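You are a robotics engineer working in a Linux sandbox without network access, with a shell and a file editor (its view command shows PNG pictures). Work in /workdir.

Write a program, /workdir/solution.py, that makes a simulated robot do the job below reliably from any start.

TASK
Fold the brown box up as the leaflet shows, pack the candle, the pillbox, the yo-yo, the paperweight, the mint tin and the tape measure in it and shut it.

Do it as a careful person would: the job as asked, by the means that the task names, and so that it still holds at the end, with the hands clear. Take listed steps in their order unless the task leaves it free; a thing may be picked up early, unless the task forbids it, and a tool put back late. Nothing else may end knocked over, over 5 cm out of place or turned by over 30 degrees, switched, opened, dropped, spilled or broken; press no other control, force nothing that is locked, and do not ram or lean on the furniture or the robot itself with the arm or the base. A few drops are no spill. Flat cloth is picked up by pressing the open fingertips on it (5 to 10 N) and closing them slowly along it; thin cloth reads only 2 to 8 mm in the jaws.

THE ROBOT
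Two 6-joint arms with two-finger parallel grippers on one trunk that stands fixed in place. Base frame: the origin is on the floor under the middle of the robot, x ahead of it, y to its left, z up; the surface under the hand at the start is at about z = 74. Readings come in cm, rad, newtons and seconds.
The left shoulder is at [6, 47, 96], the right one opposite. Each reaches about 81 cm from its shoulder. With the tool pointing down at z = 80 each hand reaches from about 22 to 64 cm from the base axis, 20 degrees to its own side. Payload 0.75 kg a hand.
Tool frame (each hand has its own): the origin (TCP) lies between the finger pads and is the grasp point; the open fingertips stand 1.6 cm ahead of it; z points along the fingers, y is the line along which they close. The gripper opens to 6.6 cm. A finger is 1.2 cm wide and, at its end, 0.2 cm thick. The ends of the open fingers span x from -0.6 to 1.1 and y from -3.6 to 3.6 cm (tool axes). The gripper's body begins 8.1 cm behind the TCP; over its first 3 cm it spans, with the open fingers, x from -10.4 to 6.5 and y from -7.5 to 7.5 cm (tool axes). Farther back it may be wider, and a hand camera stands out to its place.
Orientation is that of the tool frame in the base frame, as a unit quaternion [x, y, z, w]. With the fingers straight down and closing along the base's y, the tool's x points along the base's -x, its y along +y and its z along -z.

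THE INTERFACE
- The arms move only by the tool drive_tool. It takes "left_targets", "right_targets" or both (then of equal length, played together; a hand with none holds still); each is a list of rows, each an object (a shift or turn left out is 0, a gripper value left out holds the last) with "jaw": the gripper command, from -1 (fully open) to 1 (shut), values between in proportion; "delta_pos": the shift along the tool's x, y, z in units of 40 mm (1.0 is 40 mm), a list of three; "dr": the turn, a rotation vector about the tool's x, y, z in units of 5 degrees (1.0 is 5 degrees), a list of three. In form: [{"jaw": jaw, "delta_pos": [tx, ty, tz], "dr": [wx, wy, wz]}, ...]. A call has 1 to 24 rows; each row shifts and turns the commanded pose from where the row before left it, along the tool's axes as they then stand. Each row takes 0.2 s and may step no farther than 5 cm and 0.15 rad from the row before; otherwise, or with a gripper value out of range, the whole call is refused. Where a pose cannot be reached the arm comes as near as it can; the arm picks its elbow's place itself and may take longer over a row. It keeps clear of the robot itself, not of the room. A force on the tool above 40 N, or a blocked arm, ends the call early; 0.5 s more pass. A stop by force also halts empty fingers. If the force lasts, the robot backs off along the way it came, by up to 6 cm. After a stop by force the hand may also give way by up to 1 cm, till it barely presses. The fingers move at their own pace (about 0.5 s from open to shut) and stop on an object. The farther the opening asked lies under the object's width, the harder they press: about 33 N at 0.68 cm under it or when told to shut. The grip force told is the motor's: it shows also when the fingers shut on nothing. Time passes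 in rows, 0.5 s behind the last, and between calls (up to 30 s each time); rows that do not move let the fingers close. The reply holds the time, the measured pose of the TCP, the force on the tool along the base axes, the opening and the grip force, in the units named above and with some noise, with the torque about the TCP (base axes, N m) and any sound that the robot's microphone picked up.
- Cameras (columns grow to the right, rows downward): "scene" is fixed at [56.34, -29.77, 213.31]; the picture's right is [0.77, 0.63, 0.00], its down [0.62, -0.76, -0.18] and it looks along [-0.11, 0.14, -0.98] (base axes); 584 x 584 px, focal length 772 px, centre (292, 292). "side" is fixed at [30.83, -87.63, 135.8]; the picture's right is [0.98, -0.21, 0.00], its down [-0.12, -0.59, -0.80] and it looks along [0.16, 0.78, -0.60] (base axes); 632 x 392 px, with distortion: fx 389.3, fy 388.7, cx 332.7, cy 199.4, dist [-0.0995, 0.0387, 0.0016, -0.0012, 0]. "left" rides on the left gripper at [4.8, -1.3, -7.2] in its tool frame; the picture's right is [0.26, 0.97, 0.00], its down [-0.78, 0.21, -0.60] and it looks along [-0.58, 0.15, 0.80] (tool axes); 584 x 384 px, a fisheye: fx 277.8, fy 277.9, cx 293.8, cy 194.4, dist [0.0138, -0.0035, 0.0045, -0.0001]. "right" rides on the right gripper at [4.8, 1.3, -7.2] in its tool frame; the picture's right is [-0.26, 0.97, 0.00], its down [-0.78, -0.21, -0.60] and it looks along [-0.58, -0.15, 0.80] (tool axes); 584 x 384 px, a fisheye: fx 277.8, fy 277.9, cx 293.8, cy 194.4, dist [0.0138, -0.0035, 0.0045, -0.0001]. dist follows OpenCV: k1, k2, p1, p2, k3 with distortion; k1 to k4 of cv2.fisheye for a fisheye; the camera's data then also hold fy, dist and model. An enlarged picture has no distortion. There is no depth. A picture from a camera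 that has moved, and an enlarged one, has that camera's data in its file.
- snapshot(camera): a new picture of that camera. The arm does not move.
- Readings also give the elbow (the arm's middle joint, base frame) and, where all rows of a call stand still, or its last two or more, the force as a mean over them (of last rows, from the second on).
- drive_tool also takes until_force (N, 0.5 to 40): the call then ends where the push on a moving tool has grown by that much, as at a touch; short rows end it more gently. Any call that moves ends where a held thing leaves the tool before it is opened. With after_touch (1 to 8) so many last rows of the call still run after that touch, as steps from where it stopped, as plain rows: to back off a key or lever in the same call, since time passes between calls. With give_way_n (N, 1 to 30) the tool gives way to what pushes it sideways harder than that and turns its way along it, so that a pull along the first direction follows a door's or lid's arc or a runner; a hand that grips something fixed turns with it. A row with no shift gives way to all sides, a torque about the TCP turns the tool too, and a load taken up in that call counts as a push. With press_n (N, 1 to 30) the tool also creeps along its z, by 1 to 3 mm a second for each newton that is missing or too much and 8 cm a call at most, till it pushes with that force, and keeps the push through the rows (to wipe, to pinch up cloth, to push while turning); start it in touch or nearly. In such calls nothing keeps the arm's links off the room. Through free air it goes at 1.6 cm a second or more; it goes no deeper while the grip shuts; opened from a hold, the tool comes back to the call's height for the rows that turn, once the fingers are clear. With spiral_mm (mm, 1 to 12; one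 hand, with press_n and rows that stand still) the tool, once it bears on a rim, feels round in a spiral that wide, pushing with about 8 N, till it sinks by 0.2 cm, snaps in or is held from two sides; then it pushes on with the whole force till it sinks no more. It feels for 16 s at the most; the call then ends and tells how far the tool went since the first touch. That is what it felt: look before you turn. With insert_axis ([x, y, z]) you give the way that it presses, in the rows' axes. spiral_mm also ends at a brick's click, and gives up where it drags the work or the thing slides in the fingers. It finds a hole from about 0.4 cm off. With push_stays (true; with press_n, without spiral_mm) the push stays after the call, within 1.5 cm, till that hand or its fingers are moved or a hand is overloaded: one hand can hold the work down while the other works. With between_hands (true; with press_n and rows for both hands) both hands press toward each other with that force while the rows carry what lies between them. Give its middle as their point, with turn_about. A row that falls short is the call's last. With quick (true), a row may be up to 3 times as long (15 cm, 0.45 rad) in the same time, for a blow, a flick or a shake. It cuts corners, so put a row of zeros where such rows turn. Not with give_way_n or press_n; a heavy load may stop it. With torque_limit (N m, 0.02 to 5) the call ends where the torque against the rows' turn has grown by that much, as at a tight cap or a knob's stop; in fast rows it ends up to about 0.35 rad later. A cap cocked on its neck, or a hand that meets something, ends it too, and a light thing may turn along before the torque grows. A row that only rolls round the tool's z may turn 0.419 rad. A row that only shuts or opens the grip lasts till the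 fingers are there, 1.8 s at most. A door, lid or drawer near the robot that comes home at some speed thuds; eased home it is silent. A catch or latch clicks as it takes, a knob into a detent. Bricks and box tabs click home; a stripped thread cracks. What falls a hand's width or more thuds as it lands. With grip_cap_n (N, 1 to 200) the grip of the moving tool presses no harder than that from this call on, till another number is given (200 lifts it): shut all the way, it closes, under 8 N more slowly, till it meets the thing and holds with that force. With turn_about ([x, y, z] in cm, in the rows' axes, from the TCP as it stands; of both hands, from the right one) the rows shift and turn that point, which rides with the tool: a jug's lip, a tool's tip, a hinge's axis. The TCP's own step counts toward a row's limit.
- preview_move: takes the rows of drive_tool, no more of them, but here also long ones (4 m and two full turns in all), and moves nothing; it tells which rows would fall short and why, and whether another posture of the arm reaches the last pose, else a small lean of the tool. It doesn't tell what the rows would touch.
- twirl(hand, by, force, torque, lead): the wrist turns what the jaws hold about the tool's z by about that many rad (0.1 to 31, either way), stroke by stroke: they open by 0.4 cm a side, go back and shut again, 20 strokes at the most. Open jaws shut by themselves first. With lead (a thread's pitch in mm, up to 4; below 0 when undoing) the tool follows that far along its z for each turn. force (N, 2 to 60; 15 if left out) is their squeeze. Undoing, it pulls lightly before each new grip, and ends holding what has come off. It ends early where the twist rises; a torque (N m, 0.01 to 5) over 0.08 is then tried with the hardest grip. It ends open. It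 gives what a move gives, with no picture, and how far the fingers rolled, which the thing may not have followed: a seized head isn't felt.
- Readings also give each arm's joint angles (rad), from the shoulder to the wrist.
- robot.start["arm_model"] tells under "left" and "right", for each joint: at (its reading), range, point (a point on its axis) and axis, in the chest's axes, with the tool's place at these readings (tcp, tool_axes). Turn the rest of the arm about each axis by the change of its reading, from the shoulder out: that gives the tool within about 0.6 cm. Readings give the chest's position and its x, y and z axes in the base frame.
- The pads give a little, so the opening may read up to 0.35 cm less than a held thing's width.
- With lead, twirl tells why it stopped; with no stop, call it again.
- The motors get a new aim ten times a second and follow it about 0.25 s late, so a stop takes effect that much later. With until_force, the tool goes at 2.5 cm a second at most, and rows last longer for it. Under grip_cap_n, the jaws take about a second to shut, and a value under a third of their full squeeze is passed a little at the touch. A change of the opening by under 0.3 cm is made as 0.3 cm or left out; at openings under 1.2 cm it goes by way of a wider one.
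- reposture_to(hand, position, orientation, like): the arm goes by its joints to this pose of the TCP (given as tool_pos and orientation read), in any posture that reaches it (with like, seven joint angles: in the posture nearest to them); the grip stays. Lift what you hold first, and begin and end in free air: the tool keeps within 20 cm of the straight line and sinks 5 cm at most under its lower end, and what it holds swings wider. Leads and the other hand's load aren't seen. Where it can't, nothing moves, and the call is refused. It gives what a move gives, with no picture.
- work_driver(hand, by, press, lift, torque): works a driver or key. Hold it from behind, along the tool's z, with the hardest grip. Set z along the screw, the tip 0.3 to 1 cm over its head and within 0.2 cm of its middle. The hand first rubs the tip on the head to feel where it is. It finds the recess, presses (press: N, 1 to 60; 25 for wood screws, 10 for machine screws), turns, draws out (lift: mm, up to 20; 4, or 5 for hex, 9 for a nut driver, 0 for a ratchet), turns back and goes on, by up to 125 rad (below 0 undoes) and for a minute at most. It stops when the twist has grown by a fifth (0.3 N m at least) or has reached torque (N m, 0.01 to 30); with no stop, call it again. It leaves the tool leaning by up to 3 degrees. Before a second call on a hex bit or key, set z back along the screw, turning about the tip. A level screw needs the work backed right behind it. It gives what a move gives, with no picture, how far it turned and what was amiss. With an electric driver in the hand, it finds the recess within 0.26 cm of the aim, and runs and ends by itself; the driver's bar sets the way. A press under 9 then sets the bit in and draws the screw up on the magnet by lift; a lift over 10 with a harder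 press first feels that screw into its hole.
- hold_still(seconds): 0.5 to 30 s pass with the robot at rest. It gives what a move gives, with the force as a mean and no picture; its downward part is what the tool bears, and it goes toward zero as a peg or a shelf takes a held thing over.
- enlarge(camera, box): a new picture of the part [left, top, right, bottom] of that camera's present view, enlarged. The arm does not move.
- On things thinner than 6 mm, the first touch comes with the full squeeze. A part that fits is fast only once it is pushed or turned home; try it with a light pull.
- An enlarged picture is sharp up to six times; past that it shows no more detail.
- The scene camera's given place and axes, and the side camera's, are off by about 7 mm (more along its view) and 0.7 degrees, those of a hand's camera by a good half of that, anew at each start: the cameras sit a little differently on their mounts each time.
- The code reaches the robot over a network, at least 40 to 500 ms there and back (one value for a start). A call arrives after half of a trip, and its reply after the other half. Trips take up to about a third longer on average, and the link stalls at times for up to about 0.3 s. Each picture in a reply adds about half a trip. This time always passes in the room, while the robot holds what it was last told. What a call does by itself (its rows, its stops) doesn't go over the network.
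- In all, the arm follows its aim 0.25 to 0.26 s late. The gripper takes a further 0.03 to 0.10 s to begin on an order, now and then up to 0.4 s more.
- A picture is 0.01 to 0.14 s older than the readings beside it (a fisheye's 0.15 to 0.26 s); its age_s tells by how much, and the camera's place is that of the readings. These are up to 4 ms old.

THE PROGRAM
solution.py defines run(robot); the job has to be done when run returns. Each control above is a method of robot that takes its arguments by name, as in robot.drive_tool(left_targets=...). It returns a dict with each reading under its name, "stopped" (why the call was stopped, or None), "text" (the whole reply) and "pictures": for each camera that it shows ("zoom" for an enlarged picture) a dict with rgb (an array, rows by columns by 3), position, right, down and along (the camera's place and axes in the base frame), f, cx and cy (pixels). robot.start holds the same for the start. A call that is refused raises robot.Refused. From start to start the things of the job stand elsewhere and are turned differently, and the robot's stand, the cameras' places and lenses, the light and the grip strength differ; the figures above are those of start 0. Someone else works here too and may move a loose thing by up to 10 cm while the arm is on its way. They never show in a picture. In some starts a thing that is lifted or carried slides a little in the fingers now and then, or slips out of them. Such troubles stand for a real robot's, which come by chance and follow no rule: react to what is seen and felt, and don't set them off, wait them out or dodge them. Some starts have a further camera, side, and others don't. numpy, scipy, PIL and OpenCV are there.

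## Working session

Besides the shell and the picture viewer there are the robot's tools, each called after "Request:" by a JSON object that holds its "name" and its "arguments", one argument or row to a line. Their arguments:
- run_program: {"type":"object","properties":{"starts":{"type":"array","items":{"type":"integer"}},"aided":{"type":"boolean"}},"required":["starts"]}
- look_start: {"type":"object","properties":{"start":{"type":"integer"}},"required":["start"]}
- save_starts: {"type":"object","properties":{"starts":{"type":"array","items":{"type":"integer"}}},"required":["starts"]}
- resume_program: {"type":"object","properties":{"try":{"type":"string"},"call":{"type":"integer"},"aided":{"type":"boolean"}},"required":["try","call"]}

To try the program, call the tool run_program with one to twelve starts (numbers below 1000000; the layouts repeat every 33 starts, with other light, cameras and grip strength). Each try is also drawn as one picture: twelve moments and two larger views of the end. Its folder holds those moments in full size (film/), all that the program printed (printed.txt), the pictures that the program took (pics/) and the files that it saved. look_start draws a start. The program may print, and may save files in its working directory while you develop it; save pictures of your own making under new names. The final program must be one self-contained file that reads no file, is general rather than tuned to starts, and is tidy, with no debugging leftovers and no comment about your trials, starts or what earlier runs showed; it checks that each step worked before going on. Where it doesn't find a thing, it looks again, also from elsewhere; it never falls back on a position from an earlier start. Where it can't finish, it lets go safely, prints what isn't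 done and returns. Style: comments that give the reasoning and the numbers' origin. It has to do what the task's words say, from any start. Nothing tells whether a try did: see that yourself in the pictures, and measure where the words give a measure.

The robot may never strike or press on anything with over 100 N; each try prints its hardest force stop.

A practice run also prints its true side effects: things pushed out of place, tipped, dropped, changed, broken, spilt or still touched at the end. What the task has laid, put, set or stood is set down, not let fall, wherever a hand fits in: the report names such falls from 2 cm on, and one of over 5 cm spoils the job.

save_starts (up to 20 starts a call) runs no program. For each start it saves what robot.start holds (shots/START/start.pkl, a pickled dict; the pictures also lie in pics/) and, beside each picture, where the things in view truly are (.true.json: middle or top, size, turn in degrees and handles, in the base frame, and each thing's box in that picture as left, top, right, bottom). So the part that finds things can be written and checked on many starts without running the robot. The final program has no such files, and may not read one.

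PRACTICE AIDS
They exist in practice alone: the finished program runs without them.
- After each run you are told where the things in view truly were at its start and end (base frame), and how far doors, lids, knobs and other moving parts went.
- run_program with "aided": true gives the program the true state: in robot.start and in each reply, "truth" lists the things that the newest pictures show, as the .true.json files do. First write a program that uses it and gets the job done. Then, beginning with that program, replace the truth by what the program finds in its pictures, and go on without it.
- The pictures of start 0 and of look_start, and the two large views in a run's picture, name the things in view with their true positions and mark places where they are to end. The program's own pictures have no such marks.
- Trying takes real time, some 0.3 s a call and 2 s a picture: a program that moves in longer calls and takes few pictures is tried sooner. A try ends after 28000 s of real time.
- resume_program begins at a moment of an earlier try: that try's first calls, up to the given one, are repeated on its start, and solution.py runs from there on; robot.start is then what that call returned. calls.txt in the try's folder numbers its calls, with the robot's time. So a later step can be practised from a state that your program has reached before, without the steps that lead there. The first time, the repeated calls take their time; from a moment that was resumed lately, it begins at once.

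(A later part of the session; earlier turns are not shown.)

```bash
cd /workdir && awk '($1>=474 && $1<=625) || /^STOP/' runs/131_start3/trace.txt | awk '/^STOP/{s=$0; next} {if(s&&p)print "STOP"; s=""; p=1; print}' | cut -c1-125 | head -130
```

```text
474 914 r 20 Q [-10.66  -5.     8.88] e [-0.15 -0.06 -0.18] F [2. 1. 5.] p0 w3.5/3.48 f0.0 r [-0.1  0.3  0.1] box [0.3 0.2] 0
476 917 r 3  [-10.66  -5.     1.88] e [-0.3  -0.01 -0.2 ] F [2. 2. 5.] p0 w3.5/3.48 f0.1 r [-0.2  0.6  0.4] box [0.3 0.2] 0 3
477 918 r 1  [-10.66  -5.     1.88] e [-0.02 -0.03 -0.12] F [-2. -2.  2.] p0 w3.5/3.48 f0.0 r [-0.2  0.6  0.4] box [0.3 0.2] 
478 920 r 2  [-10.66  -5.     1.88] e [ 0.06 -0.02 -0.09] F [-1. -1.  2.] p0 w0.0/0.2 f33.0 r [-0.2  0.6  0.4] box [-0.3  0.3
479 921 r 1  [-10.15  -5.     1.95] e [ 0.06 -0.1  -0.01] F [-7. -6.  2.] p0 w0.0/0.17 f32.5 r [-0.1  0.2  0.3] box [0.2 0.2]
480 922 r 1  [-10.15  -5.     1.95] e [ 0.02 -0.14 -0.06] F [-6. -6.  3.] p4 w0.0/0.17 f33.6 r [-0.2  0.6  0.4] box [0.2 0.2]
481 927 l 20 Q [ 2.24 19.69 13.67] e [-0.    0.1  -0.15] F [-7. 11. -0.] p0 w4.0/4.0 f0.0 r [ 0.2  0.3 -0.3] box [0.2 0.2] 0 
482 930 l 8 Q [-2.   17.33  8.86] e [-0.03  0.1   0.08] F [ 0. -1.  5.] p0 w4.0/4.0 f0.1 r [0.4 0.2 0.1] box [0.2 0.2] 0 38.4
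483 931 l 2  [-2.   17.33  4.86] e [0.16 0.28 0.54] F [-1.  4. 12.] p0 w4.0/3.9 f0.1 r [ 0.7 -0.2  0.3] box [ 0.4 -0.3] 0 16.
484 932 l 1  [-2.   17.33  4.86] e [ 0.16  0.23 -0.22] F [-6. 20.  8.] p0 w4.0/3.88 f0.1 r [ 0.9 -0.1  0.2] box [ 0.3 -0.4] 0
485 933 l 1  [-2.   17.33  4.86] e [ 0.15  0.02 -0.13] F [-6. 19.  9.] p0 w4.0/3.9 f0.1 r [ 0.5 -0.1  0.2] box [ 0.3 -0.4] 0 
486 938 l 17  [-2.   10.15  7.55] e [-0.17 -0.49 -0.06] F [-9. 20.  1.] p1 w4.0/4.0 f0.1 r [-0.5  0.2 -0.3] box [ 0.3 -0.1] 0
487 940 l 6  [-2.    7.95  6.25] e [-0.26 -0.33 -0.56] F [-8. 20.  2.] p3 w4.8/4.8 f0.1 r [ 0.1  0.  -0.2] box [ 0.3 -0.1] 0 
488 942 l 6  [-2.    7.75  3.55] e [-0.24 -0.3  -0.56] F [ 2. -3.  4.] p3 w5.2/5.2 f0.0 r [ 0.5  0.1 -0.1] box [ 0.3 -0.1] 0 
489 943 l 3  [-2.    7.45  2.35] e [-0.27 -0.17 -0.57] F [-10.  23.   2.] p3 w3.4/3.4 f0.1 r [ 0.6  0.2 -0.1] box [ 0.3 -0.1]
490 945 l 1  [-2.    7.55  1.95] e [-0.19 -0.08 -0.88] F [-10.  22.   4.] p3 w2.8/2.8 f0.2 r [ 0.8  0.  -0.2] box [ 0.3 -0.1]
491 946 r 2  [-10.15  -5.     1.95] e [ 0.14 -0.32 -0.11] F [-1. -2.  3.] p0 w0.0/0.17 f32.7 r [-0.3  0.8  0.1] box [ 0.4 -0.
492 948 r 2  [-10.15  -5.     1.95] e [ 0.14 -0.29 -0.11] F [-2. -1.  2.] p0 w4.0/3.98 f0.1 r [-0.3  0.7  0.2] box [ 0.4 -0.1
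493 950 l 4  [-2.    7.65  0.75] e [-0.17 -0.28 -0.46] F [ 2. -3.  5.] p3 w2.8/2.8 f0.4 r [ 0.4 -0.  -0.1] box [ 0.4 -0.1] 0 
494 953 l 8  [-2.    8.33  0.75] e [-0.25 -0.31 -0.41] F [ 10. -27.  -6.] p0 w0.3/0.35 f0.0 r [-0.   0.1  0.1] box [ 0.3 -0.1
495 956 l 12  [-2.    8.33  0.75] e [-0.35 -0.29 -0.25] F [-7. 15.  2.] p0 w0.3/0.35 f0.0 r [ 0.1  0.1 -0.3] box [ 0.3 -0.1] 
496 958 l 2  [-2.    8.33  0.75] e [-0.35 -0.29 -0.26] F [-4.  8.  3.] p0 w0.0/0.0 f25.9 r [ 0.1  0.1 -0.3] box [ 0.3 -0.1] 0
497 961 l 12  [-2.    8.33  0.75] e [-0.25 -0.31 -0.2 ] F [-8. 20.  4.] p0 w0.0/0.0 f25.5 r [ 0.1  0.  -0.1] box [ 0.3 -0.1] 
498 962 l 2  [-2.    8.33  0.75] e [-0.25 -0.32 -0.21] F [-7. 18.  3.] p0 w0.0/0.0 f25.8 r [ 0.3  0.  -0.1] box [ 0.3 -0.1] 0
STOP
499 964 l 12  [-2.    8.33  0.75] e [-0.26 -0.36 -0.17] F [-7. 18.  3.] p0 w0.0/0.0 f0.1 r [-0.2  0.2 -0.2] box [0.3 0. ] 0 1
500 965 r 2  [-9.95 -5.25  2.13] e [-0.11 -0.04 -0.19] F [ 5.  6. -6.] p0 w4.0/3.98 f0.1 r [-0.1  0.3 -0. ] box [0.3 0. ] 0 1
501 967 r 2  [-9.95 -5.25  2.13] e [-0.12 -0.04 -0.17] F [ 6.  5. -7.] p0 w5.5/5.47 f0.0 r [-0.1  0.3 -0. ] box [0.3 0. ] 0 1
502 968 r 1  [-9.92 -5.23  5.13] e [-0.22 -0.11 -0.4 ] F [ 1. -1. -9.] p0 w5.5/5.47 f0.1 r [-0.1  0.  -0. ] box [0.3 0. ] 0 1
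503 969 r 3  [-9.92 -5.23 12.13] e [-0.07  0.04 -0.38] F [-0.  0. -7.] p0 w5.5/5.47 f0.1 r [-0.  -0.   0.3] box [0.3 0. ] 0 1
504 971 l 2  [-2.21  8.29  0.5 ] e [ 0.08  0.48 -0.33] F [ 10. -24.  -7.] p0 w0.0/0.0 f0.3 r [ 0.7 -0.1 -0. ] box [0.4 0.2] 0
505 972 l 2  [-2.21  8.29  0.5 ] e [ 0.07  0.46 -0.24] F [  6. -15.  -6.] p0 w1.5/1.5 f0.1 r [ 0.6 -0.1  0. ] box [0.3 0.7] 0
506 974 l 2  [-2.2   8.28  3.5 ] e [ 0.03  0.37 -0.5 ] F [ 0. -1. -7.] p0 w1.5/1.5 f0.2 r [ 0.6 -0.1 -0.1] box [0.3 0.7] 0 16
507 975 l 3  [-2.2   8.28 10.5 ] e [ 0.04  0.54 -0.58] F [ 1. -3. -8.] p0 w1.5/1.5 f0.1 r [ 0.4 -0.1 -0.1] box [0.3 0.7] 0 16
508 980 l 20 Q [ 8.57 16.95 18.4 ] e [ 0.06  0.31 -0.24] F [ 10. -11.  -1.] p0 w6.6/6.6 f0.0 r [ 0.6 -0.3  0. ] box [0.3 0.7]
509 985 l 19 Q [14.08 33.1  18.  ] e [-0.15  0.41 -0.13] F [ 8. -5. -1.] p0 w6.6/6.6 f0.1 r [ 0.7 -0.1  0.1] box [0.3 0.7] 0 
510 990 r 19 Q [-16.01 -15.5   18.  ] e [-0.1  -0.03 -0.2 ] F [8. 0. 1.] p0 w6.6/6.58 f0.0 r [-0.2  0.   0. ] box [0.3 0.7] 0
513 1003 r 20 Q [  1.56 -10.43  18.77] e [-0.14 -0.02 -0.16] F [-9. -5. -2.] p0 w3.0/2.98 f0.2 r [-0.   0.1  0. ] box [0.2 0.
514 1008 r 19 Q [10.41 -0.    9.64] e [-0.07 -0.01 -0.14] F [1. 1. 3.] p0 w3.0/2.98 f0.0 r [-0.3  0.  -0.1] box [0.2 0.1] 0 1
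516 1010 r 5  [10.41 -0.    2.64] e [-0.12  0.06 -0.24] F [2. 0. 3.] p0 w3.0/2.98 f0.2 r [-0.3  0.4  0.2] box [0.2 0.1] 0 16.
517 1012 r 2  [10.41 -0.    2.64] e [-0.25  0.04 -0.52] F [7. 8. 7.] p0 w0.0/0.2 f33.0 r [-0.3  0.4  0.3] box [0.1 0.1] 0 9.8
518 1014 r 4  [10.32  0.    2.63] e [-0.12 -0.05 -0.26] F [-15. -14.   2.] p0 w0.0/0.17 f32.8 r [-0.2  0.1 -0.1] box [0.  0.1
519 1015 r 1  [10.32  0.    2.63] e [ 0.03 -0.03 -0.06] F [-15. -14.   3.] p0 w0.0/0.17 f33.1 r [-0.3  0.1 -0.1] box [0.3 0.1
520 1016 r 2  [10.32  0.    2.63] e [ 0.06 -0.02 -0.07] F [-15. -14.   2.] p0 w3.0/2.98 f0.0 r [-0.2  0.1 -0.1] box [0.3 0.1]
521 1021 r 20 Q [ 3.54 -9.25 19.13] e [-0.01 -0.02 -0.17] F [13.  7.  0.] p0 w6.6/6.58 f0.0 r [-0.1  0.2  0.1] box [0.3 0.1] 
522 1026 r 20 Q [-13.   -16.56  18.84] e [-0.08 -0.06 -0.08] F [ 8.  2. -0.] p0 w6.6/6.58 f0.1 r [-0.3  0.   0.1] box [0.3 0.
523 1028 r 3 Q [-14.79 -16.95  18.  ] e [-0.07 -0.01 -0.13] F [9. 2. 0.] p0 w6.6/6.58 f0.0 r [-0.   0.1  0.1] box [0.3 0.1] 0
526 1036 r 20 Q [-10.34  -5.     8.94] e [-0.22 -0.02 -0.13] F [2. 0. 4.] p0 w3.5/3.48 f0.0 r [ 0.1 -0.  -0.3] box [0.2 0.2] 
527 1037 r 1 Q [-10.34  -5.     8.94] e [-0.23 -0.04 -0.18] F [1. 1. 5.] p0 w3.5/3.48 f0.0 r [ 0.2 -0.1 -0.3] box [0.2 0.2] 0
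529 1040 r 3  [-10.34  -5.     1.94] e [-0.21  0.   -0.04] F [2. 1. 4.] p0 w3.5/3.48 f0.1 r [-0.1  0.3  0.2] box [0.2 0.2] 0 
530 1041 r 1  [-10.34  -5.     1.94] e [-0.15 -0.1  -0.1 ] F [-4. -4.  2.] p0 w3.5/3.48 f0.1 r [-0.2  0.4  0.3] box [0.2 0.2]
531 1042 r 1  [-10.34  -5.     1.94] e [ 0.17  0.02 -0.01] F [-6. -7.  2.] p0 w3.5/3.48 f0.1 r [0.  0.  0.3] box [0.2 0.2] 0 
532 1043 r 2  [-10.34  -5.     1.94] e [0.21 0.01 0.01] F [-6. -6.  3.] p0 w0.0/0.2 f33.1 r [0.  0.  0.3] box [0.4 0.2] 1 11.
533 1044 r 1  [-10.15  -5.     1.95] e [ 0.06 -0.   -0.01] F [-8. -8.  5.] p0 w0.0/0.2 f32.5 r [-0.1  0.2  0.2] box [0.4 0.2]
534 1046 r 1  [-10.15  -5.     1.95] e [ 0.08  0.01 -0.01] F [-6. -5.  6.] p4 w0.0/0.2 f32.8 r [-0.1  0.2  0.2] box [0.4 0.2]
535 1051 l 20 Q [-2.   11.58  9.81] e [ 0.02  0.43 -0.34] F [ 2. -2.  4.] p0 w6.6/6.6 f0.0 r [ 0.5 -0.2 -0. ] box [0.4 0.2] 1
536 1052 l 1 Q [-2.   11.58  9.81] e [ 0.02  0.47 -0.44] F [ 2. -1.  4.] p0 w6.6/6.6 f0.1 r [ 0.7 -0.2  0. ] box [0.4 0.2] 1 
537 1053 l 3  [-2.   11.58  2.81] e [-0.    0.4  -0.07] F [-5. 11. 12.] p0 w6.6/6.6 f0.0 r [0.6 0.1 0.1] box [0.4 0.2] 3 -1.5
538 1054 l 1  [-2.   11.58  2.81] e [ 0.02  0.13 -0.11] F [-7. 11.  7.] p0 w6.6/6.6 f0.0 r [0.5 0.1 0.3] box [0.4 0.2] 3 -1.4
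539 1059 l 17  [-2.    5.97  5.79] e [ 0.1  -0.15  0.21] F [-6. 12.  3.] p3 w6.6/6.6 f0.1 r [ 0.1 -0.2  0.2] box [ 0.6 -0.1] 
540 1064 l 20  [-2.    6.84  4.04] e [ 0.06 -0.25  0.22] F [-11.  19.   2.] p3 w3.6/3.5 f0.0 r [-0.7 -0.2  0.4] box [ 0.6 -0.
541 1066 l 4  [-2.    6.84  3.85] e [ 0.02 -0.3   0.22] F [-9. 18.  2.] p3 w3.6/3.5 f0.0 r [-0.8 -0.1  0.2] box [ 0.6 -0.1] 2
542 1068 l 4  [-2.    7.45  2.45] e [-0.09  0.52 -1.39] F [-7. 12. -1.] p3 w3.4/3.4 f0.1 r [1.6 0.  0.1] box [ 0.6 -0.1] 2 2.
543 1069 l 1  [-2.    7.55  2.05] e [-0.1   0.42 -1.12] F [  7. -11.  -0.] p3 w2.8/2.8 f0.0 r [ 1.4 -0.   0.1] box [ 0.6 -0.1
544 1071 r 2  [-10.15  -5.     1.95] e [ 0.33 -0.22  0.01] F [-3. -5.  4.] p0 w0.0/0.2 f33.1 r [-0.3  0.3  0.1] box [ 0.6 -0.
545 1072 r 2  [-10.15  -5.     1.95] e [ 0.38 -0.12  0.01] F [-4. -5.  2.] p0 w4.0/4.0 f0.1 r [-0.2  0.2  0.1] box [0.6 0. ] 
546 1074 l 4  [-2.    7.65  0.85] e [-0.07  0.22 -0.4 ] F [  6. -10.   7.] p3 w2.8/2.85 f1.6 r [0.8 0.  0.4] box [0.6 0. ] 0 
547 1077 l 8  [-2.    8.33  0.85] e [-0.08  0.22 -0.44] F [ 14. -26.  -7.] p0 w0.3/0.35 f0.0 r [ 0.8  0.  -0.3] box [0.5 0. ]
548 1080 l 12  [-2.    8.33  0.85] e [ 0.04  0.06 -0.29] F [-10.  19.   3.] p0 w0.3/0.35 f0.1 r [ 0.5 -0.2  0.2] box [0.5 0. 
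549 1082 l 2  [-2.    8.33  0.85] e [ 0.04  0.05 -0.29] F [-3.  5.  2.] p0 w0.0/0.0 f25.8 r [ 0.5 -0.2  0.2] box [0.5 0. ] 0 
550 1085 l 12  [-2.    8.33  0.85] e [ 0.11  0.14 -0.32] F [-11.  21.   2.] p0 w0.0/0.0 f26.1 r [0.2 0.  0.2] box [0.5 0. ] 0
551 1086 l 2  [-2.    8.33  0.85] e [ 0.09  0.13 -0.31] F [-10.  20.   2.] p0 w0.0/0.0 f25.3 r [0.4 0.1 0.1] box [0.5 0. ] 0 
552 1090 l 12  [-2.    8.33  0.85] e [ 0.04  0.04 -0.34] F [-11.  20.   4.] p0 w0.0/0.0 f25.5 r [ 0.3 -0.2  0.1] box [0.5 0. 
553 1091 l 2  [-2.    8.33  0.85] e [ 0.03  0.03 -0.33] F [-11.  19.   3.] p0 w0.0/0.0 f25.7 r [ 0.3 -0.2  0.1] box [0.5 0. ]
554 1094 l 12  [-2.    8.33  0.85] e [ 0.09  0.14 -0.28] F [-11.  20.   3.] p0 w0.0/0.0 f26.0 r [ 0.5 -0.2  0.2] box [0.5 0. 
555 1096 l 2  [-2.    8.33  0.85] e [ 0.08  0.12 -0.27] F [-10.  19.   3.] p0 w0.0/0.0 f25.7 r [ 0.4 -0.2  0. ] box [0.5 0. ]
556 1099 l 12  [-2.    8.33  0.85] e [ 0.05  0.11 -0.39] F [-11.  20.   3.] p0 w0.0/0.0 f25.7 r [ 0.4 -0.1  0. ] box [0.5 0. 
557 1100 l 2  [-2.    8.33  0.85] e [ 0.05  0.13 -0.35] F [-12.  20.   3.] p0 w0.0/0.0 f25.8 r [ 0.5 -0.1  0.1] box [0.5 0. ]
558 1102 r 2  [-10.15  -5.     1.95] e [ 0.39 -0.06 -0.09] F [-1. -2.  1.] p0 w4.0/4.0 f0.1 r [-0.3  0.3  0.2] box [0.5 0. ] 
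559 1104 r 5  [-10.15 -11.    10.95] e [ 0.23  0.01 -0.04] F [ 7.  8. -5.] p0 w4.0/4.0 f0.0 r [-0.1  0.2  0. ] box [0.5 0. ] 
560 1107 l 9  [-2.    7.95  9.25] e [-0.18 -0.01 -0.43] F [ 3. -6. -6.] p0 w6.6/6.6 f0.0 r [ 0.4 -0.1 -0. ] box [-1.1  1.6] 0
561 1112 l 20 Q [ 6.42 17.5  19.03] e [-0.    0.1  -0.33] F [ 13. -12.  -1.] p0 w6.6/6.6 f0.1 r [ 0.8 -0.1  0. ] box [-1.1  1
562 1116 l 19 Q [ 8.48 35.34 18.  ] e [-0.14  0.25  0.01] F [10. -6.  0.] p0 w6.6/6.6 f0.1 r [ 0.4 -0.2 -0.2] box [-1.1  1.6]
563 1120 r 16 Q [-14.87 -16.84  18.  ] e [ 0.05  0.01 -0.04] F [8. 2. 0.] p0 w6.6/6.6 f0.0 r [-0.4 -0.  -0.1] box [-1.1  1.6]
566 1134 r 20 Q [  4.79 -10.24  17.72] e [-0.08  0.08 -0.3 ] F [-9. -6. -2.] p0 w3.0/3.0 f0.0 r [-0.1  0.2 -0. ] box [0.2 0.2
567 1138 r 17 Q [10.45  0.    9.63] e [-0.15  0.04 -0.46] F [-8. -6.  1.] p0 w3.0/3.0 f0.0 r [-0.4  0.2  0.1] box [0.2 0.2] 0
569 1141 r 5  [10.45  0.    2.63] e [-0.06  0.03 -0.26] F [2. 2. 4.] p0 w3.0/3.0 f0.1 r [-0.3  0.1  0.2] box [0.2 0.2] 0 18.2
570 1143 r 2  [10.45  0.    2.63] e [-0.16  0.02 -0.37] F [-9. -8.  6.] p0 w0.0/0.25 f32.8 r [-0.3  0.3  0.2] box [0.  0.1] 0
571 1145 r 7  [10.32 -0.    2.63] e [-0.06  0.17 -0.31] F [-13. -15.   2.] p0 w0.0/0.17 f33.2 r [-0.1  0.4 -0.3] box [0.1 0.4
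572 1146 r 1  [10.32 -0.    2.63] e [ 0.15 -0.16 -0.01] F [12. 13. -7.] p0 w0.0/0.17 f33.2 r [ 0.   0.2 -0.4] box [0.4 0.1] 1
573 1148 r 1  [10.32 -0.    2.63] e [-0.21 -0.14 -0.16] F [17. 18. -6.] p0 w0.0/0.17 f33.1 r [ 0.   0.1 -0.3] box [0. 0.] 0 1
574 1149 r 1  [10.32 -0.    2.63] e [-0.03  0.09  0.08] F [-14. -15.   2.] p0 w0.0/0.17 f33.0 r [ 0.   0.2 -0.2] box [0.2 0.3
575 1150 r 2  [10.32 -0.    2.63] e [-0.02  0.11  0.12] F [-13. -13.   1.] p0 w3.0/2.98 f0.0 r [ 0.   0.1 -0.3] box [0.2 0.3]
576 1155 r 20 Q [ 2.3  -9.57 18.58] e [ 0.02  0.   -0.09] F [13.  8.  0.] p0 w6.6/6.58 f0.1 r [-0.2  0.3  0.2] box [0.2 0.3] 
577 1160 r 20 Q [-15.25 -15.18  18.41] e [-0.09  0.08  0.04] F [7. 1. 1.] p0 w6.6/6.58 f0.1 r [-0.2  0.   0.2] box [0.2 0.3] 
578 1161 r 2 Q [-16.16 -15.26  18.  ] e [-0.08  0.02 -0.01] F [8. 1. 1.] p0 w6.6/6.58 f0.1 r [-0.2  0.2  0.3] box [0.2 0.3] 0
581 1170 r 20 Q [-10.34  -5.     8.94] e [-0.1   0.03 -0.31] F [1. 1. 4.] p0 w3.5/3.48 f0.1 r [-0.   0.1 -0. ] box [0.3 0.2] 
582 1171 r 1 Q [-10.34  -5.     8.94] e [-0.12  0.02 -0.37] F [0. 0. 4.] p0 w3.5/3.48 f0.1 r [-0.   0.1 -0. ] box [0.3 0.2] 0
584 1173 r 3  [-10.34  -5.     1.94] e [-0.17  0.11 -0.24] F [2. 2. 4.] p0 w3.5/3.48 f0.1 r [-0.1  0.1 -0.3] box [0.3 0.2] 0 
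585 1174 r 1  [-10.34  -5.     1.94] e [-0.02 -0.17  0.01] F [-0.  0. -8.] p0 w3.5/3.48 f0.0 r [-0.1  0.2  0.2] box [0.3 0.2]
586 1175 r 1  [-10.34  -5.     1.94] e [0.1  0.07 0.11] F [-3. -4. -0.] p0 w3.5/3.48 f0.1 r [-0.1  0.1  0.2] box [0.3 0.2] 0 
587 1177 r 2  [-10.34  -5.     1.94] e [0.28 0.12 0.2 ] F [-0. -1.  2.] p0 w0.0/0.2 f33.4 r [-0.1  0.  -0.1] box [0.4 0.1] 0 
588 1178 r 1  [-10.15  -5.     1.95] e [0.13 0.13 0.18] F [-4. -5.  8.] p0 w0.0/0.2 f32.9 r [-0.  -0.1 -0.1] box [0.4 0.1] 0 
589 1179 r 1  [-10.15  -5.     1.95] e [0.16 0.13 0.17] F [ 1.  4. 13.] p0 w0.0/0.17 f33.0 r [-0.  -0.2 -0.1] box [0.4 0.1] 0
590 1180 r 1  [-10.15  -5.     1.95] e [0.18 0.12 0.19] F [ 1.  5. 17.] p0 w0.0/0.17 f33.1 r [ 0.  -0.3 -0.1] box [0.4 0.1] 0
591 1181 r 1  [-10.15  -5.     1.95] e [0.18 0.13 0.19] F [ 1.  3. 21.] p4 w0.0/0.17 f32.8 r [ 0.1 -0.5  0.1] box [0.4 0.1] 0
592 1186 l 20 Q [ 1.43 20.07 12.95] e [-0.06  0.35 -0.26] F [-5. 12. -0.] p0 w4.0/4.0 f0.0 r [0.5 0.  0. ] box [0.5 0.2] 0 7.
593 1189 l 7 Q [-2.   18.35  8.37] e [ 0.01  0.4  -0.09] F [ 1. -2.  5.] p0 w4.0/4.0 f0.0 r [ 0.4 -0.1  0.1] box [0.5 0.2] 0 
594 1190 l 2  [-2.   18.35  4.37] e [ 0.06  0.37 -0.09] F [ 1. -3.  5.] p0 w4.0/4.0 f0.1 r [ 0.5 -0.3  0.3] box [0.5 0.2] 0 7
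595 1191 l 1  [-2.   18.35  4.37] e [-0.03  0.11 -0.08] F [-5. 10.  2.] p0 w4.0/4.0 f0.1 r [ 0.6 -0.2 -0.1] box [0.5 0.2] 0 7
596 1196 l 18  [-2.   10.15  7.55] e [ 0.03 -0.1  -0.05] F [-8. 19.  0.] p2 w4.0/4.0 f0.0 r [-0.2 -0.1 -0.3] box [0.5 0.2] 0 
597 1198 l 6  [-2.    7.95  6.25] e [ 0.03  0.2  -0.57] F [-8. 22.  1.] p3 w4.8/4.8 f0.0 r [ 0.7 -0.2 -0.2] box [0.5 0.2] 0 7
598 1200 l 6  [-2.    7.75  3.55] e [ 0.02  0.19 -0.52] F [ 2. -3.  3.] p3 w5.2/5.2 f0.0 r [ 0.6 -0.2 -0.2] box [0.5 0.2] 0 7
599 1202 l 3  [-2.    7.45  2.35] e [ 0.04  0.29 -0.65] F [-10.  23.   3.] p3 w3.4/3.4 f0.1 r [ 1.3 -0.3 -0.3] box [0.5 0.2] 
600 1203 l 1  [-2.    7.55  1.95] e [ 0.09  0.34 -0.98] F [ 3. -8.  2.] p3 w2.8/2.8 f0.1 r [ 1.3 -0.3 -0.3] box [0.5 0.2] 0 7
601 1204 r 2  [-10.15  -5.     1.95] e [0.22 0.11 0.19] F [-1.  2. 14.] p0 w0.0/0.17 f33.3 r [ 0.2 -0.6 -0. ] box [0.5 0.2] 0
602 1206 r 2  [-10.15  -5.     1.95] e [-0.15 -0.15 -0.24] F [1. 2. 4.] p0 w4.0/3.98 f0.1 r [ 0.  0. -0.] box [0.5 0.2] 0 13.
603 1207 l 4  [-2.    7.65  0.75] e [ 0.11  0.25 -0.45] F [-0.  2.  7.] p3 w2.8/2.83 f1.1 r [ 0.8 -0.4 -0.2] box [0.5 0.2] 0 
604 1210 l 8  [-2.    8.34  0.75] e [-0.    0.2  -0.41] F [ 11. -25.  -7.] p0 w0.3/0.35 f0.0 r [ 0.6 -0.2  0.1] box [ 0.5 -0.
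605 1214 l 12  [-2.    8.34  0.75] e [-0.14  0.2  -0.24] F [-8. 20.  3.] p0 w0.3/0.35 f0.1 r [ 0.4 -0.2 -0.4] box [ 0.5 -0.1]
606 1215 l 2  [-2.    8.34  0.75] e [-0.12  0.17 -0.27] F [-4.  9.  2.] p0 w0.0/0.0 f25.2 r [ 0.5 -0.2 -0.1] box [ 0.5 -0.1] 
607 1218 l 12  [-2.    8.34  0.75] e [-0.11  0.13 -0.22] F [-8. 20.  3.] p0 w0.0/0.0 f25.7 r [ 0.4 -0.2 -0.2] box [ 0.5 -0.1]
608 1220 l 2  [-2.    8.34  0.75] e [-0.05  0.14 -0.26] F [-3.  7.  3.] p0 w0.0/0.0 f26.2 r [ 0.6 -0.2 -0.1] box [ 0.5 -0.1] 
609 1223 l 12  [-2.    8.34  0.75] e [-0.05  0.1  -0.33] F [-8. 20.  4.] p0 w0.0/0.0 f26.1 r [ 0.4 -0.1 -0.1] box [ 0.5 -0.1]
610 1224 l 2  [-2.    8.34  0.75] e [-0.05  0.08 -0.31] F [-8. 20.  4.] p0 w0.0/0.0 f26.4 r [ 0.6 -0.2 -0.1] box [ 0.5 -0.1] 
611 1228 l 12  [-2.    8.34  0.75] e [ 0.02  0.15 -0.19] F [-9. 20.  2.] p0 w0.0/0.0 f26.4 r [ 0.5 -0.1 -0.2] box [ 0.5 -0.1]
612 1229 l 2  [-2.    8.34  0.75] e [ 0.02  0.15 -0.19] F [-9. 20.  3.] p0 w0.0/0.0 f26.0 r [ 0.6 -0.2 -0.2] box [ 0.5 -0.1] 
613 1232 l 12  [-2.    8.34  0.75] e [-0.15  0.21 -0.23] F [-8. 20.  4.] p0 w0.0/0.0 f25.9 r [ 0.5 -0.2 -0.2] box [ 0.4 -0.1]
614 1234 l 2  [-2.    8.34  0.75] e [-0.12  0.21 -0.23] F [-8. 19.  4.] p0 w0.0/0.0 f25.5 r [ 0.7 -0.2 -0.1] box [ 0.4 -0.1] 
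615 1235 r 2  [-10.15  -5.     1.95] e [-0.38 -0.19 -0.45] F [-0. -1.  2.] p0 w4.0/3.98 f0.1 r [-0.1  0.5 -0. ] box [ 0.4 -0.
```

```bash
cd /workdir && cat w/t50.py; cat s/e_fit.py; ls runs/131_start3 | head -60
```

```text
import sys
exec(open('/workdir/w/ld2.py').read())
exec(open('/workdir/w/mont.py').read().split("if __name__")[0])
run=sys.argv[1]; ims=[]; lab=[]
for n in map(int,sys.argv[2:]):
    d=at(run,n)
    for c in (d['cam'],d['slant']):
        raw=c['raw'] if isinstance(c,dict) else None
        ims.append(cv2.resize(np.ascontiguousarray((raw['rgb'] if raw else c.rgb)[...,::-1]),(560,420))); lab.append(d['n'])
mont(ims,'/workdir/w/o.png',2,1,lab)


# ------------------------------------------------------------------------------- fitting the box to pictures

class Lines:
    """The lines of the box that a camera should see, and how strongly its picture shows them."""

    def __init__(self, camera, box, panels=None):
        points, along = box.lines()
        wanted = np.tile((EDGE_HINGE == 0) | (box.edge_angles() > 25), 2)
        if panels is not None:
            wanted &= np.tile(np.isin(EDGE_PANEL, panels), 2)
        index = np.flatnonzero(wanted & ~camera.misses(points) & (points[:, 0] > PLATFORM + 2))
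        sight = points[index] - camera.p
        index = index[box.cast(camera.p, unit(sight))[0] > np.linalg.norm(sight, axis=1) - 0.1]
        pixels = camera.project(points[index])
        tangent = unit(camera.project(points[index] + 0.02 * along[index]) - pixels + 1e-9)
        normal = tangent[:, ::-1] * (1, -1)
        # Card on one side only makes an outline, known by its colour; any other line is a change of shade.
        either_side = pixels[:, None] + normal[:, None] * vec(-2.5, -0.4, 0.4, 2.5)[:, None]
        card = box.cast(camera.p, camera.rays(either_side))[1] >= 0
        polarity = card[:, 1].astype(int) - card[:, 2]
        keep = np.where(polarity == 0, card[:, 0] & card[:, 3], (card[:, 0] != card[:, 3]) & camera.on_table(pixels))
        self.camera, self.index, self.polarity = camera, index[keep], polarity[keep]
        self.pixels, self.tangent, self.normal = pixels[keep], tangent[keep], normal[keep]
        # An edge that is seen end-on crowds its samples on a few pixels, and each of them tells so much less.
        self.length = np.linalg.norm(np.cross(along[self.index], unit(points[self.index] - camera.p)), axis=1)

    def strength(self, radius):
        """Offsets across the lines, and at each of them the step in the picture; 1 is a clear edge."""
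        offsets = np.arange(-radius - 1.5, radius + 1.6, 0.5)
        if not len(self.index):
            return offsets[3:-3], np.zeros((0, len(offsets) - 6))
        across = self.pixels[:, None] + self.normal[:, None] * offsets[:, None]
        profile = np.mean([sample(self.camera.features, across + k * self.tangent[:, None], np.nan)
                           for k in (-1.5, 0, 1.5)], 0)
        step = np.nan_to_num(profile[:, :-6] - profile[:, 6:])
        polarity = self.polarity[:, None]
        return offsets[3:-3], np.where(polarity, polarity * step[..., 0] / 0.3, abs(step[..., 1]) / 0.25)

    def nearest(self, radius):
        """For each line the offset of the nearest clear edge, and whether there is one."""
        offsets, strength = self.strength(radius)
        best = (np.minimum(strength, 0.8) * np.exp(-0.5 * (offsets / radius) ** 2) + 0.1 * strength).argmax(1)
        peak = strength[np.arange(len(best)), best]
        weights = np.clip(strength - peak[:, None] / 2, 0, None) * (abs(offsets - offsets[best][:, None]) <= 2)
        return (weights * offsets).sum(1) / (weights.sum(1) + 1e-9), peak > 0.35

    def support(self, radius=1.5):
        """How well each line is borne out, from 0 to 1."""
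        return np.clip(self.strength(radius)[1].max(1), 0, 1)

    def score(self):
        """Lines that lie on edges count for the shape, the more the closer; the others count against it."""
        offsets, strength = self.strength(3)
        close = (np.clip(strength, 0, 1) * np.exp(-0.5 * (offsets / 2.5) ** 2)).max(1) + 0.1 * np.tanh(strength[:, 6])
        # A change of shade is more easily found by chance than an outline, so it has to be clearer and counts less.
        return (np.where(self.polarity, close - 0.4, 0.7 * (close - 0.47)) * self.length).sum()


class Fit(NamedTuple):
    box: Box
    camera: Camera
    count: int              # outline samples in view
    share: float            # of them, those that the picture bears out
    certainty: np.ndarray   # inverse covariance of the camera's shift and turn


def fit_edges(camera, box, radii, box_play=(0, 0), camera_play=(0, 0), panels=None):
    """Adjust box and camera till the model's lines lie on the picture's edges.

    Edges are sought within each of `radii` pixels in turn. A play is how far place (cm) and turn (degrees)
    may be off; 0 holds them fixed."""
    play = np.r_[[camera_play[0]] * 3, [np.radians(camera_play[1])] * 3, [box_play[0]] * 2, box_play[1]]
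    free = np.flatnonzero(play)

    def state(x):
        return (camera.placed(camera.p + x[:3], spin(x[3:6]) @ camera.R),
                box.moved(box.origin + vec(*x[6:8], 0), box.yaw + x[8]))

    def across(x, lines):
        seen_by, shape = state(x)
        return (seen_by.project(shape.lines()[0][lines.index]) * lines.normal).sum(1)

    x, certainty = np.zeros(len(play)), np.eye(len(free))
    for radius in radii:
        lines = Lines(*state(x), panels)
        offset, found = lines.nearest(radius)
        trust = found * np.where(lines.polarity, 1.0, 0.5 if radius < 5 else 0.0)
        here = across(x, lines)
        slope = np.array([across(x + 0.001 * k, lines) - here for k in np.diag(play)[free]]).T / 0.001
        step, spread = np.zeros(len(free)), max(0.5, radius / 5)
        for _ in range(4):
            # Neighbouring samples err alike, so about six of them count as one.
            weight = trust / (spread ** 2 + (slope @ step - offset) ** 2) / 6
            certainty = slope.T @ (slope * weight[:, None]) + np.eye(len(free))
            step = np.linalg.solve(certainty, slope.T @ (weight * offset) - x[free] / play[free])
        x[free] += step * play[free]
    lines = Lines(*state(x))
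    borne = lines.support(1.0)[lines.polarity != 0] > 0.45
    return Fit(*state(x)[::-1], len(borne), borne.sum() / max(len(borne), 1),
               (certainty / np.outer(play[free], play[free]))[:6, :6])


def carried_by(hinge):
    """The panels that turn with this hinge."""
    family = [hinge]
    for name in HINGES:
        if PANELS[name].parent in family:
            family.append(name)
    return [NAMES.index(name) for name in family]


def likeliest(cameras, shapes, hinge, lead=0):
    """Of several shapes that differ in what a hinge carries, the one whose lines the pictures show best.

    The last shape gets a `lead` in score, where the hands have felt it to be so."""
    # An unfolded ear lies in line with a wall's outline; unless that counts too, the ear takes the credit for it.
    panels = carried_by("floor" if hinge.endswith(" ear") else hinge)
    return max(shapes, key=lambda shape: sum(Lines(camera, shape, panels).score() for camera in cameras)
               + lead * (shape is shapes[-1]))


def shapes_of(box, hinge):
    """The shapes to choose from when a hinge may stand anywhere."""
    if hinge == "front wall":
        # The strip bends at its top crease first, and at the inner one when that is square. Unless it is
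        # rolled round the ears, it springs well back from upright.
        return [box.folded({hinge: wall, "wall top": min(bend, 88), "inner wall": max(bend - 88, 0)})
                for wall in range(0, 73, 6) for bend in range(0, 133, 12)] + [box.folded(ROLLED)]
    if hinge == "back wall":
        # Both creases spring back by half unless the tuck holds them; one that is unbroken stays flat.
        sprung = [(wall, lid) for wall in range(0, 55, 3) for lid in range(0, 49, 6) if lid < wall + 10]
        held = [(wall, lid) for wall in (84, 87, 90) for lid in range(66, 94, 6)]
        return [box.folded({hinge: wall, "lid": lid}) for wall, lid in sprung + held
                if box.angles["lid"] > 4 or not lid]
    # A crease that was bent well never lies flat again. An ear may stand outward, having been pressed on the
    # flat card while its side wall was bent over.
    least = -36 if hinge.endswith(" ear") and box.angles[hinge] < 20 else max(0.5 * box.angles[hinge] - 14, 0)
    return [box.folded({hinge: angle}) for angle in range(-36, 112, 3) if angle >= least]


def place_box(scene, box, panels=None):
    """The box's place in a scene picture, given about how it is folded and turned."""
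    rough = find_box(scene, box, np.arange(-12, 13, 3))[0]
    anew = fit_edges(scene, rough, (14, 9, 6, 4, 3), box_play=(1.5, 3), panels=panels)
    # Where the arms hide much, a wrong place can match the silhouette; the old place then fits the lines better.
    unmoved = fit_edges(scene, box, (4, 3), box_play=(0.5, 1), panels=panels)
    return max(anew, unmoved, key=lambda fit: Lines(scene, fit.box, panels).score())


def read_box(scene, slant, box, hinges):
    """The box's place and folds, starting from what they were; `hinges` may have changed a lot.

    From above, a flap that lies flat looks like one that is raised by 25 degrees; the hand camera's slanting
    view tells them apart."""
    def cameras():
        return scene, fit_edges(slant, box, (6, 4, 3), camera_play=(0.25, 0.5)).camera

    if "back wall" in hinges and box.angles["lid"] > 4:
        # A lid that was pushed over is shut or has sprung back; the two are so unlike that each is placed by
        # itself. A sprung lid stands so high that a few degrees shift it far, so only the tray tells the place.
        tray = place_box(scene, box.folded(SPRUNG), sorted(set(range(len(NAMES))) - set(carried_by("back wall")))).box
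        box = likeliest([scene], shapes_of(tray, "back wall") + [place_box(scene, box.folded(SHUT)).box], "floor")
    else:
        box = place_box(scene, box).box
    # A rolled wall shows few lines of its own, yet one that has sprung open outscores it by more than this.
    lead = 20 * ("front wall" in hinges and box.has(ROLLED))
    for _ in range(2 * bool(hinges)):       # a wrong shape is misplaced, and a misplaced box is misread
        for hinge in hinges:
            box = likeliest(cameras(), shapes_of(box, hinge), hinge, lead)
        box = fit_edges(scene, box, (9, 6, 4, 3), box_play=(1, 2)).box
    if "back wall" in hinges and box.angles["lid"] > 60:
        for _ in range(2):      # the slanting view is set anew by the first choice
            box = likeliest(cameras(), [box] + [box.folded({**TUCKED, "lid": k}) for k in range(76, 93, 4)], "floor")
    both = cameras()
    for changes in ((0, 4, -4, 8, -8, 12, -12), (0, 1.5, -1.5)):    # a crease's friction lets it rest so far apart
        for hinge in box.loose_hinges():
            box = likeliest(both, [box.folded({hinge: box.angles[hinge] + k}) for k in changes], hinge)
    return fit_edges(scene, box, (3, 2, 2), box_play=(0.5, 1))


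# --------------------------------------------------------------------------------------------- calibration

class Sighting(NamedTuple):
    """A hand camera's pose as the readings give it, and as found from the blank's outline."""
    hand: str
    q: np.ndarray
    given: Pose
    found: Pose
    weight: np.ndarray


def true_camera(hand, q, given, zero, mount):
    read, true = forward(hand, q), forward(hand, q + zero)
    return Pose(true.p + true.R @ (read.R.T @ (given.p - read.p) + mount[:3]),
                true.R @ spin(mount[3:]) @ read.R.T @ given.R)


def sighting_of(hand, q, given, fit):
    # The gears' backlash adds about 0.06 cm and 0.004 rad to what the picture leaves open.
    covariance = np.linalg.inv(fit.certainty) + np.diag([0.06 ** 2] * 3 + [0.004 ** 2] * 3)
    return Sighting(hand, q, given, Pose(fit.camera.p, fit.camera.R), np.linalg.cholesky(np.linalg.inv(covariance)).T)


def calibrate(arms, sightings, pivot):
    """Find the joints' zero errors and the cameras' mounts that explain the sightings.

    The blank's place is known from the scene camera only, so all that was found from it may be off by a shift
    and a turn on the table; the function that puts this right is returned."""
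    # How far each may be off: arm joints, wrist joints, the mount's place and turn; then that shift and turn.
    play = np.r_[np.tile(np.repeat([0.015, 0.04, 0.6, 0.01], 3), 2), 2, 2, 2]
    first = {arm.hand: 12 * k for k, arm in enumerate(arms)}

    def put_right(pose, x):
        return pose.turned(turn(UP, x[26]), pivot).shifted(vec(*x[24:26], 0))

    def errors(scaled):
        x, gaps = scaled * play, [scaled]
        for seen in sightings:
            model = true_camera(seen.hand, seen.q, seen.given, *x[first[seen.hand]:][:12].reshape(2, 6))
            found = put_right(seen.found, x)
            gaps.append(seen.weight @ np.r_[model.p - found.p, rotation_vector(model.R @ found.R.T)])
        return np.concatenate(gaps)

    guess = np.r_[np.ravel([(arm.zero, arm.mount) for arm in arms]), 0, 0, 0]
    best = least_squares(errors, guess / play, loss="soft_l1", f_scale=2, ftol=1e-3).x * play
    for arm in arms:
        arm.zero, arm.mount = best[first[arm.hand]:][:12].reshape(2, 6)
        arm.stand()
    return lambda pose: put_right(pose, best)
calls.txt
d001_look.pkl
d002_look.pkl
d003_look.pkl
d004_look.pkl
d005_look.pkl
d006_look.pkl
d007_look.pkl
d008_look.pkl
d009_look.pkl
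d010_look.pkl
d011_look.pkl
d012_look.pkl
d013_look.pkl
d014_look.pkl
d015_look.pkl
d016_look.pkl
d017_look.pkl
d018_look.pkl
d019_look.pkl
d020_look.pkl
d021_look.pkl
d022_look.pkl
d023_look.pkl
d024_look.pkl
d025_look.pkl
d026_look.pkl
d027_look.pkl
d028_look.pkl
d029_look.pkl
d030_look.pkl
d031_look.pkl
d032_look.pkl
d033_look.pkl
d034_look.pkl
d035_look.pkl
film
film.png
out.txt
pics
printed.txt
solution.py
state_114.pkl
state_197.pkl
state_300.pkl
state_31.pkl
state_323.pkl
state_343.pkl
state_365.pkl
state_388.pkl
state_426.pkl
state_460.pkl
trace.txt
```

```bash
cd /workdir && python3 w/t50.py 131_start3 473 512 580 || python3 w/t50.py runs/131_start3 473 512 580; cat w/ld2.py; cat s/d_cam.py | sed -n 1,125p
```

```text
exec(open('/workdir/w/load.py').read())
def job_of(run,state):
    s=pickle.load(open(f'/workdir/runs/{run}/{state}','rb')); cam=lambda d:Camera(d['raw'],d['bodies']).placed(d['p'],d['R'])
    j=Job.__new__(Job); j.whole=cam(s['whole']); j.box,j.blank=Box(*s['box']),Box(*s['blank']); j.overviews=[cam(d) for d in s['overviews']]; j.map_room(); return j
def at(run,n,kind='look'):
    for f in sorted(glob.glob(f'/workdir/runs/{run}/d*_{kind}.pkl')):
        if pickle.load(open(f,'rb'))['n']>=n: return rec(f)
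def tname(h): return 'brown box ' + h.replace('far', 'left').replace('near', 'right').replace('wing', 'lid wing').replace('tuck', 'lid flap')
def true_box(T):
    t = T['brown box']; b = Box((*t['centre'][:2], TABLE), t['yaw'] % 360 - 180, {h: T.get(tname(h), {}).get('now', 0) for h in HINGES})
    p = b.local(vec(*T[tname('lid')]['pivot'])); a = np.degrees(np.arctan2(p[2] - .15, -8.65 - p[1])); b.angles['back wall'] = a if a > 4 else 0
    return b
def sh(b): return f"{b.origin[:2]} {b.yaw:.0f} "+' '.join(f"{''.join(w[0] for w in h.split())}{b.angles[h]:.0f}" for h in ('back wall','lid','tuck','far wing','near wing','far back ear','near back ear'))
def pic(run,name,j,bodies=np.zeros((0,4))):
    d=json.load(open(f'/workdir/runs/{run}/pics/{name}.json')); d['rgb']=cv2.imread(f'/workdir/runs/{run}/pics/{name}.png')[...,::-1]
    c=Camera(d,bodies,j.room)
    if name.endswith(('zoom','scene')):
        g=Camera({**json.load(open(f'/workdir/runs/{run}/pics/000_scene.json')),'rgb':d['rgb']},bodies).R; c=c.placed(j.whole.p,j.whole.R@g.T@c.R)
    return c


# ------------------------------------------------------------------------------------------------- cameras

class Camera:
    """A picture with the lens and the pose of the camera that took it."""

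    def __init__(self, picture, bodies, room=None):
        self.image, self.bodies, self.room = np.asarray(picture["rgb"], np.float32), bodies, room
        smooth = blur(self.image, 0.8)
        self.features = np.dstack([warmth(smooth), lightness(smooth)])
        self.p = vec(*picture["position"])
        u, _, v = np.linalg.svd(np.c_[picture["right"], picture["down"], picture["along"]])
        self.R = u @ v
        self.focal = vec(picture["f"], picture.get("fy", picture["f"]))
        self.centre = vec(picture["cx"], picture["cy"]) - 0.5       # pixel centres lie at whole numbers
        self.fisheye = picture.get("model") == "fisheye"
        self.dist = vec(*picture.get("dist", [0] * 5))
        self.size = vec(*self.image.shape[1::-1])

    def placed(self, p, R):
        other = copy.copy(self)
        other.p, other.R = p, R
        return other

    def misses(self, points):
        """Which points lie outside the picture or behind the robot."""
        return ~self.shows(self.project(points)) | hidden_by(self.bodies, self.p, points)

    def on_table(self, pixels):
        """Which pixels look at the table; against the wooden floor beyond its edge, card does not show."""
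        rays = self.rays(pixels)
        return self.room is None or self.room.support(self.p + rays * (TABLE - self.p[2]) / rays[..., 2:]) > 0

    def widening(self, angle):
        return 1 + np.polyval(self.dist[3::-1], angle ** 2) * angle ** 2

    def project(self, points):
        v = (points - self.p) @ self.R
        if self.fisheye:
            off_axis = np.hypot(v[..., :1], v[..., 1:2]) + 1e-9
            angle = np.arctan2(off_axis, v[..., 2:])
            return v[..., :2] / off_axis * angle * self.widening(angle) * self.focal + self.centre
        return v[..., :2] / np.maximum(v[..., 2:], 1e-3) * self.focal + self.centre

    def rays(self, pixels):
        v = (pixels - self.centre) / self.focal
        if not self.fisheye:
            return unit(np.concatenate([v, np.ones_like(v[..., :1])], -1)) @ self.R.T
        angle = radius = np.linalg.norm(v, axis=-1, keepdims=True) + 1e-9
        for _ in range(4):
            angle = radius / self.widening(angle)
        return np.concatenate([v / radius * np.sin(angle), np.cos(angle)], -1) @ self.R.T

    def shows(self, pixels, border=3):
        return ((pixels > border) & (pixels < self.size - 1 - border)).all(-1)

    def frame_round(self, points, spare=12):
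        """The square part of the picture that holds these points."""
        pixels = self.project(points)
        low, high = pixels.min(0) - spare, pixels.max(0) + spare
        half = min(max((high - low).max(), self.size[0] / 6), self.size.min()) / 2
        middle = np.clip((low + high) / 2, half, self.size - half)
        return np.r_[middle - half, middle + half]


def sample(image, pixels, outside=0.0):
    """Bilinear samples at an array of pixel places of two or more dimensions."""
    return cv2.remap(image, pixels[..., 0].astype(np.float32), pixels[..., 1].astype(np.float32),
                     cv2.INTER_LINEAR, borderMode=cv2.BORDER_CONSTANT, borderValue=(outside,) * 3)


def blur(image, sigma):
    return cv2.GaussianBlur(image, (0, 0), sigma)


def disc(radius):
    return cv2.getStructuringElement(cv2.MORPH_ELLIPSE, (2 * radius + 1,) * 2)


def morph(mask, operation, radius):
    return cv2.morphologyEx(mask.astype(np.uint8), operation, disc(radius)) > 0


def warmth(image):
    """Red against blue, free of brightness: about 0.6 on card, 0 on the table and the robot, below on blue."""
    return np.log((image[..., 0] + 8) / (image[..., 2] + 8))


def lightness(image):
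    return np.log(image.mean(-1) + 8)


class Grid:
    """A level raster in the base frame; its rows run along y and its columns along x."""

    def __init__(self, low, high, cell):
        self.low, self.cell = vec(*low), cell
        self.xy = np.stack(np.meshgrid(*(np.arange(a, b, cell, float) for a, b in zip(low, high))), -1)

    def points(self, z):
        return np.concatenate([self.xy, np.full_like(self.xy[..., :1], z)], -1)

    def cells(self, points):
        return (points[..., :2] - self.low) / self.cell

    def look_up(self, values, points):
        cells = np.clip(np.round(self.cells(points)), 0, vec(*self.xy.shape[1::-1]) - 1).astype(int)
        return values[cells[..., 1], cells[..., 0]]

    def view(self, camera, z):
        """The picture as seen from straight above, true for whatever lies at height z."""
        points = self.points(z)
        pixels = camera.project(points)
        pixels_per_cell = self.cell * camera.focal[0] / np.linalg.norm(points.mean((0, 1)) - camera.p)
        return sample(blur(camera.image, max(0.4 * pixels_per_cell, 0.5)), pixels)

    def distance_to(self, mask):
        """Signed distance in cm, negative inside the mask."""
        def outside(k):
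            return cv2.distanceTransform((~k).astype(np.uint8), cv2.DIST_L2, 5)

        return np.clip((outside(mask) - outside(~mask)) * self.cell, -50, 50)
```

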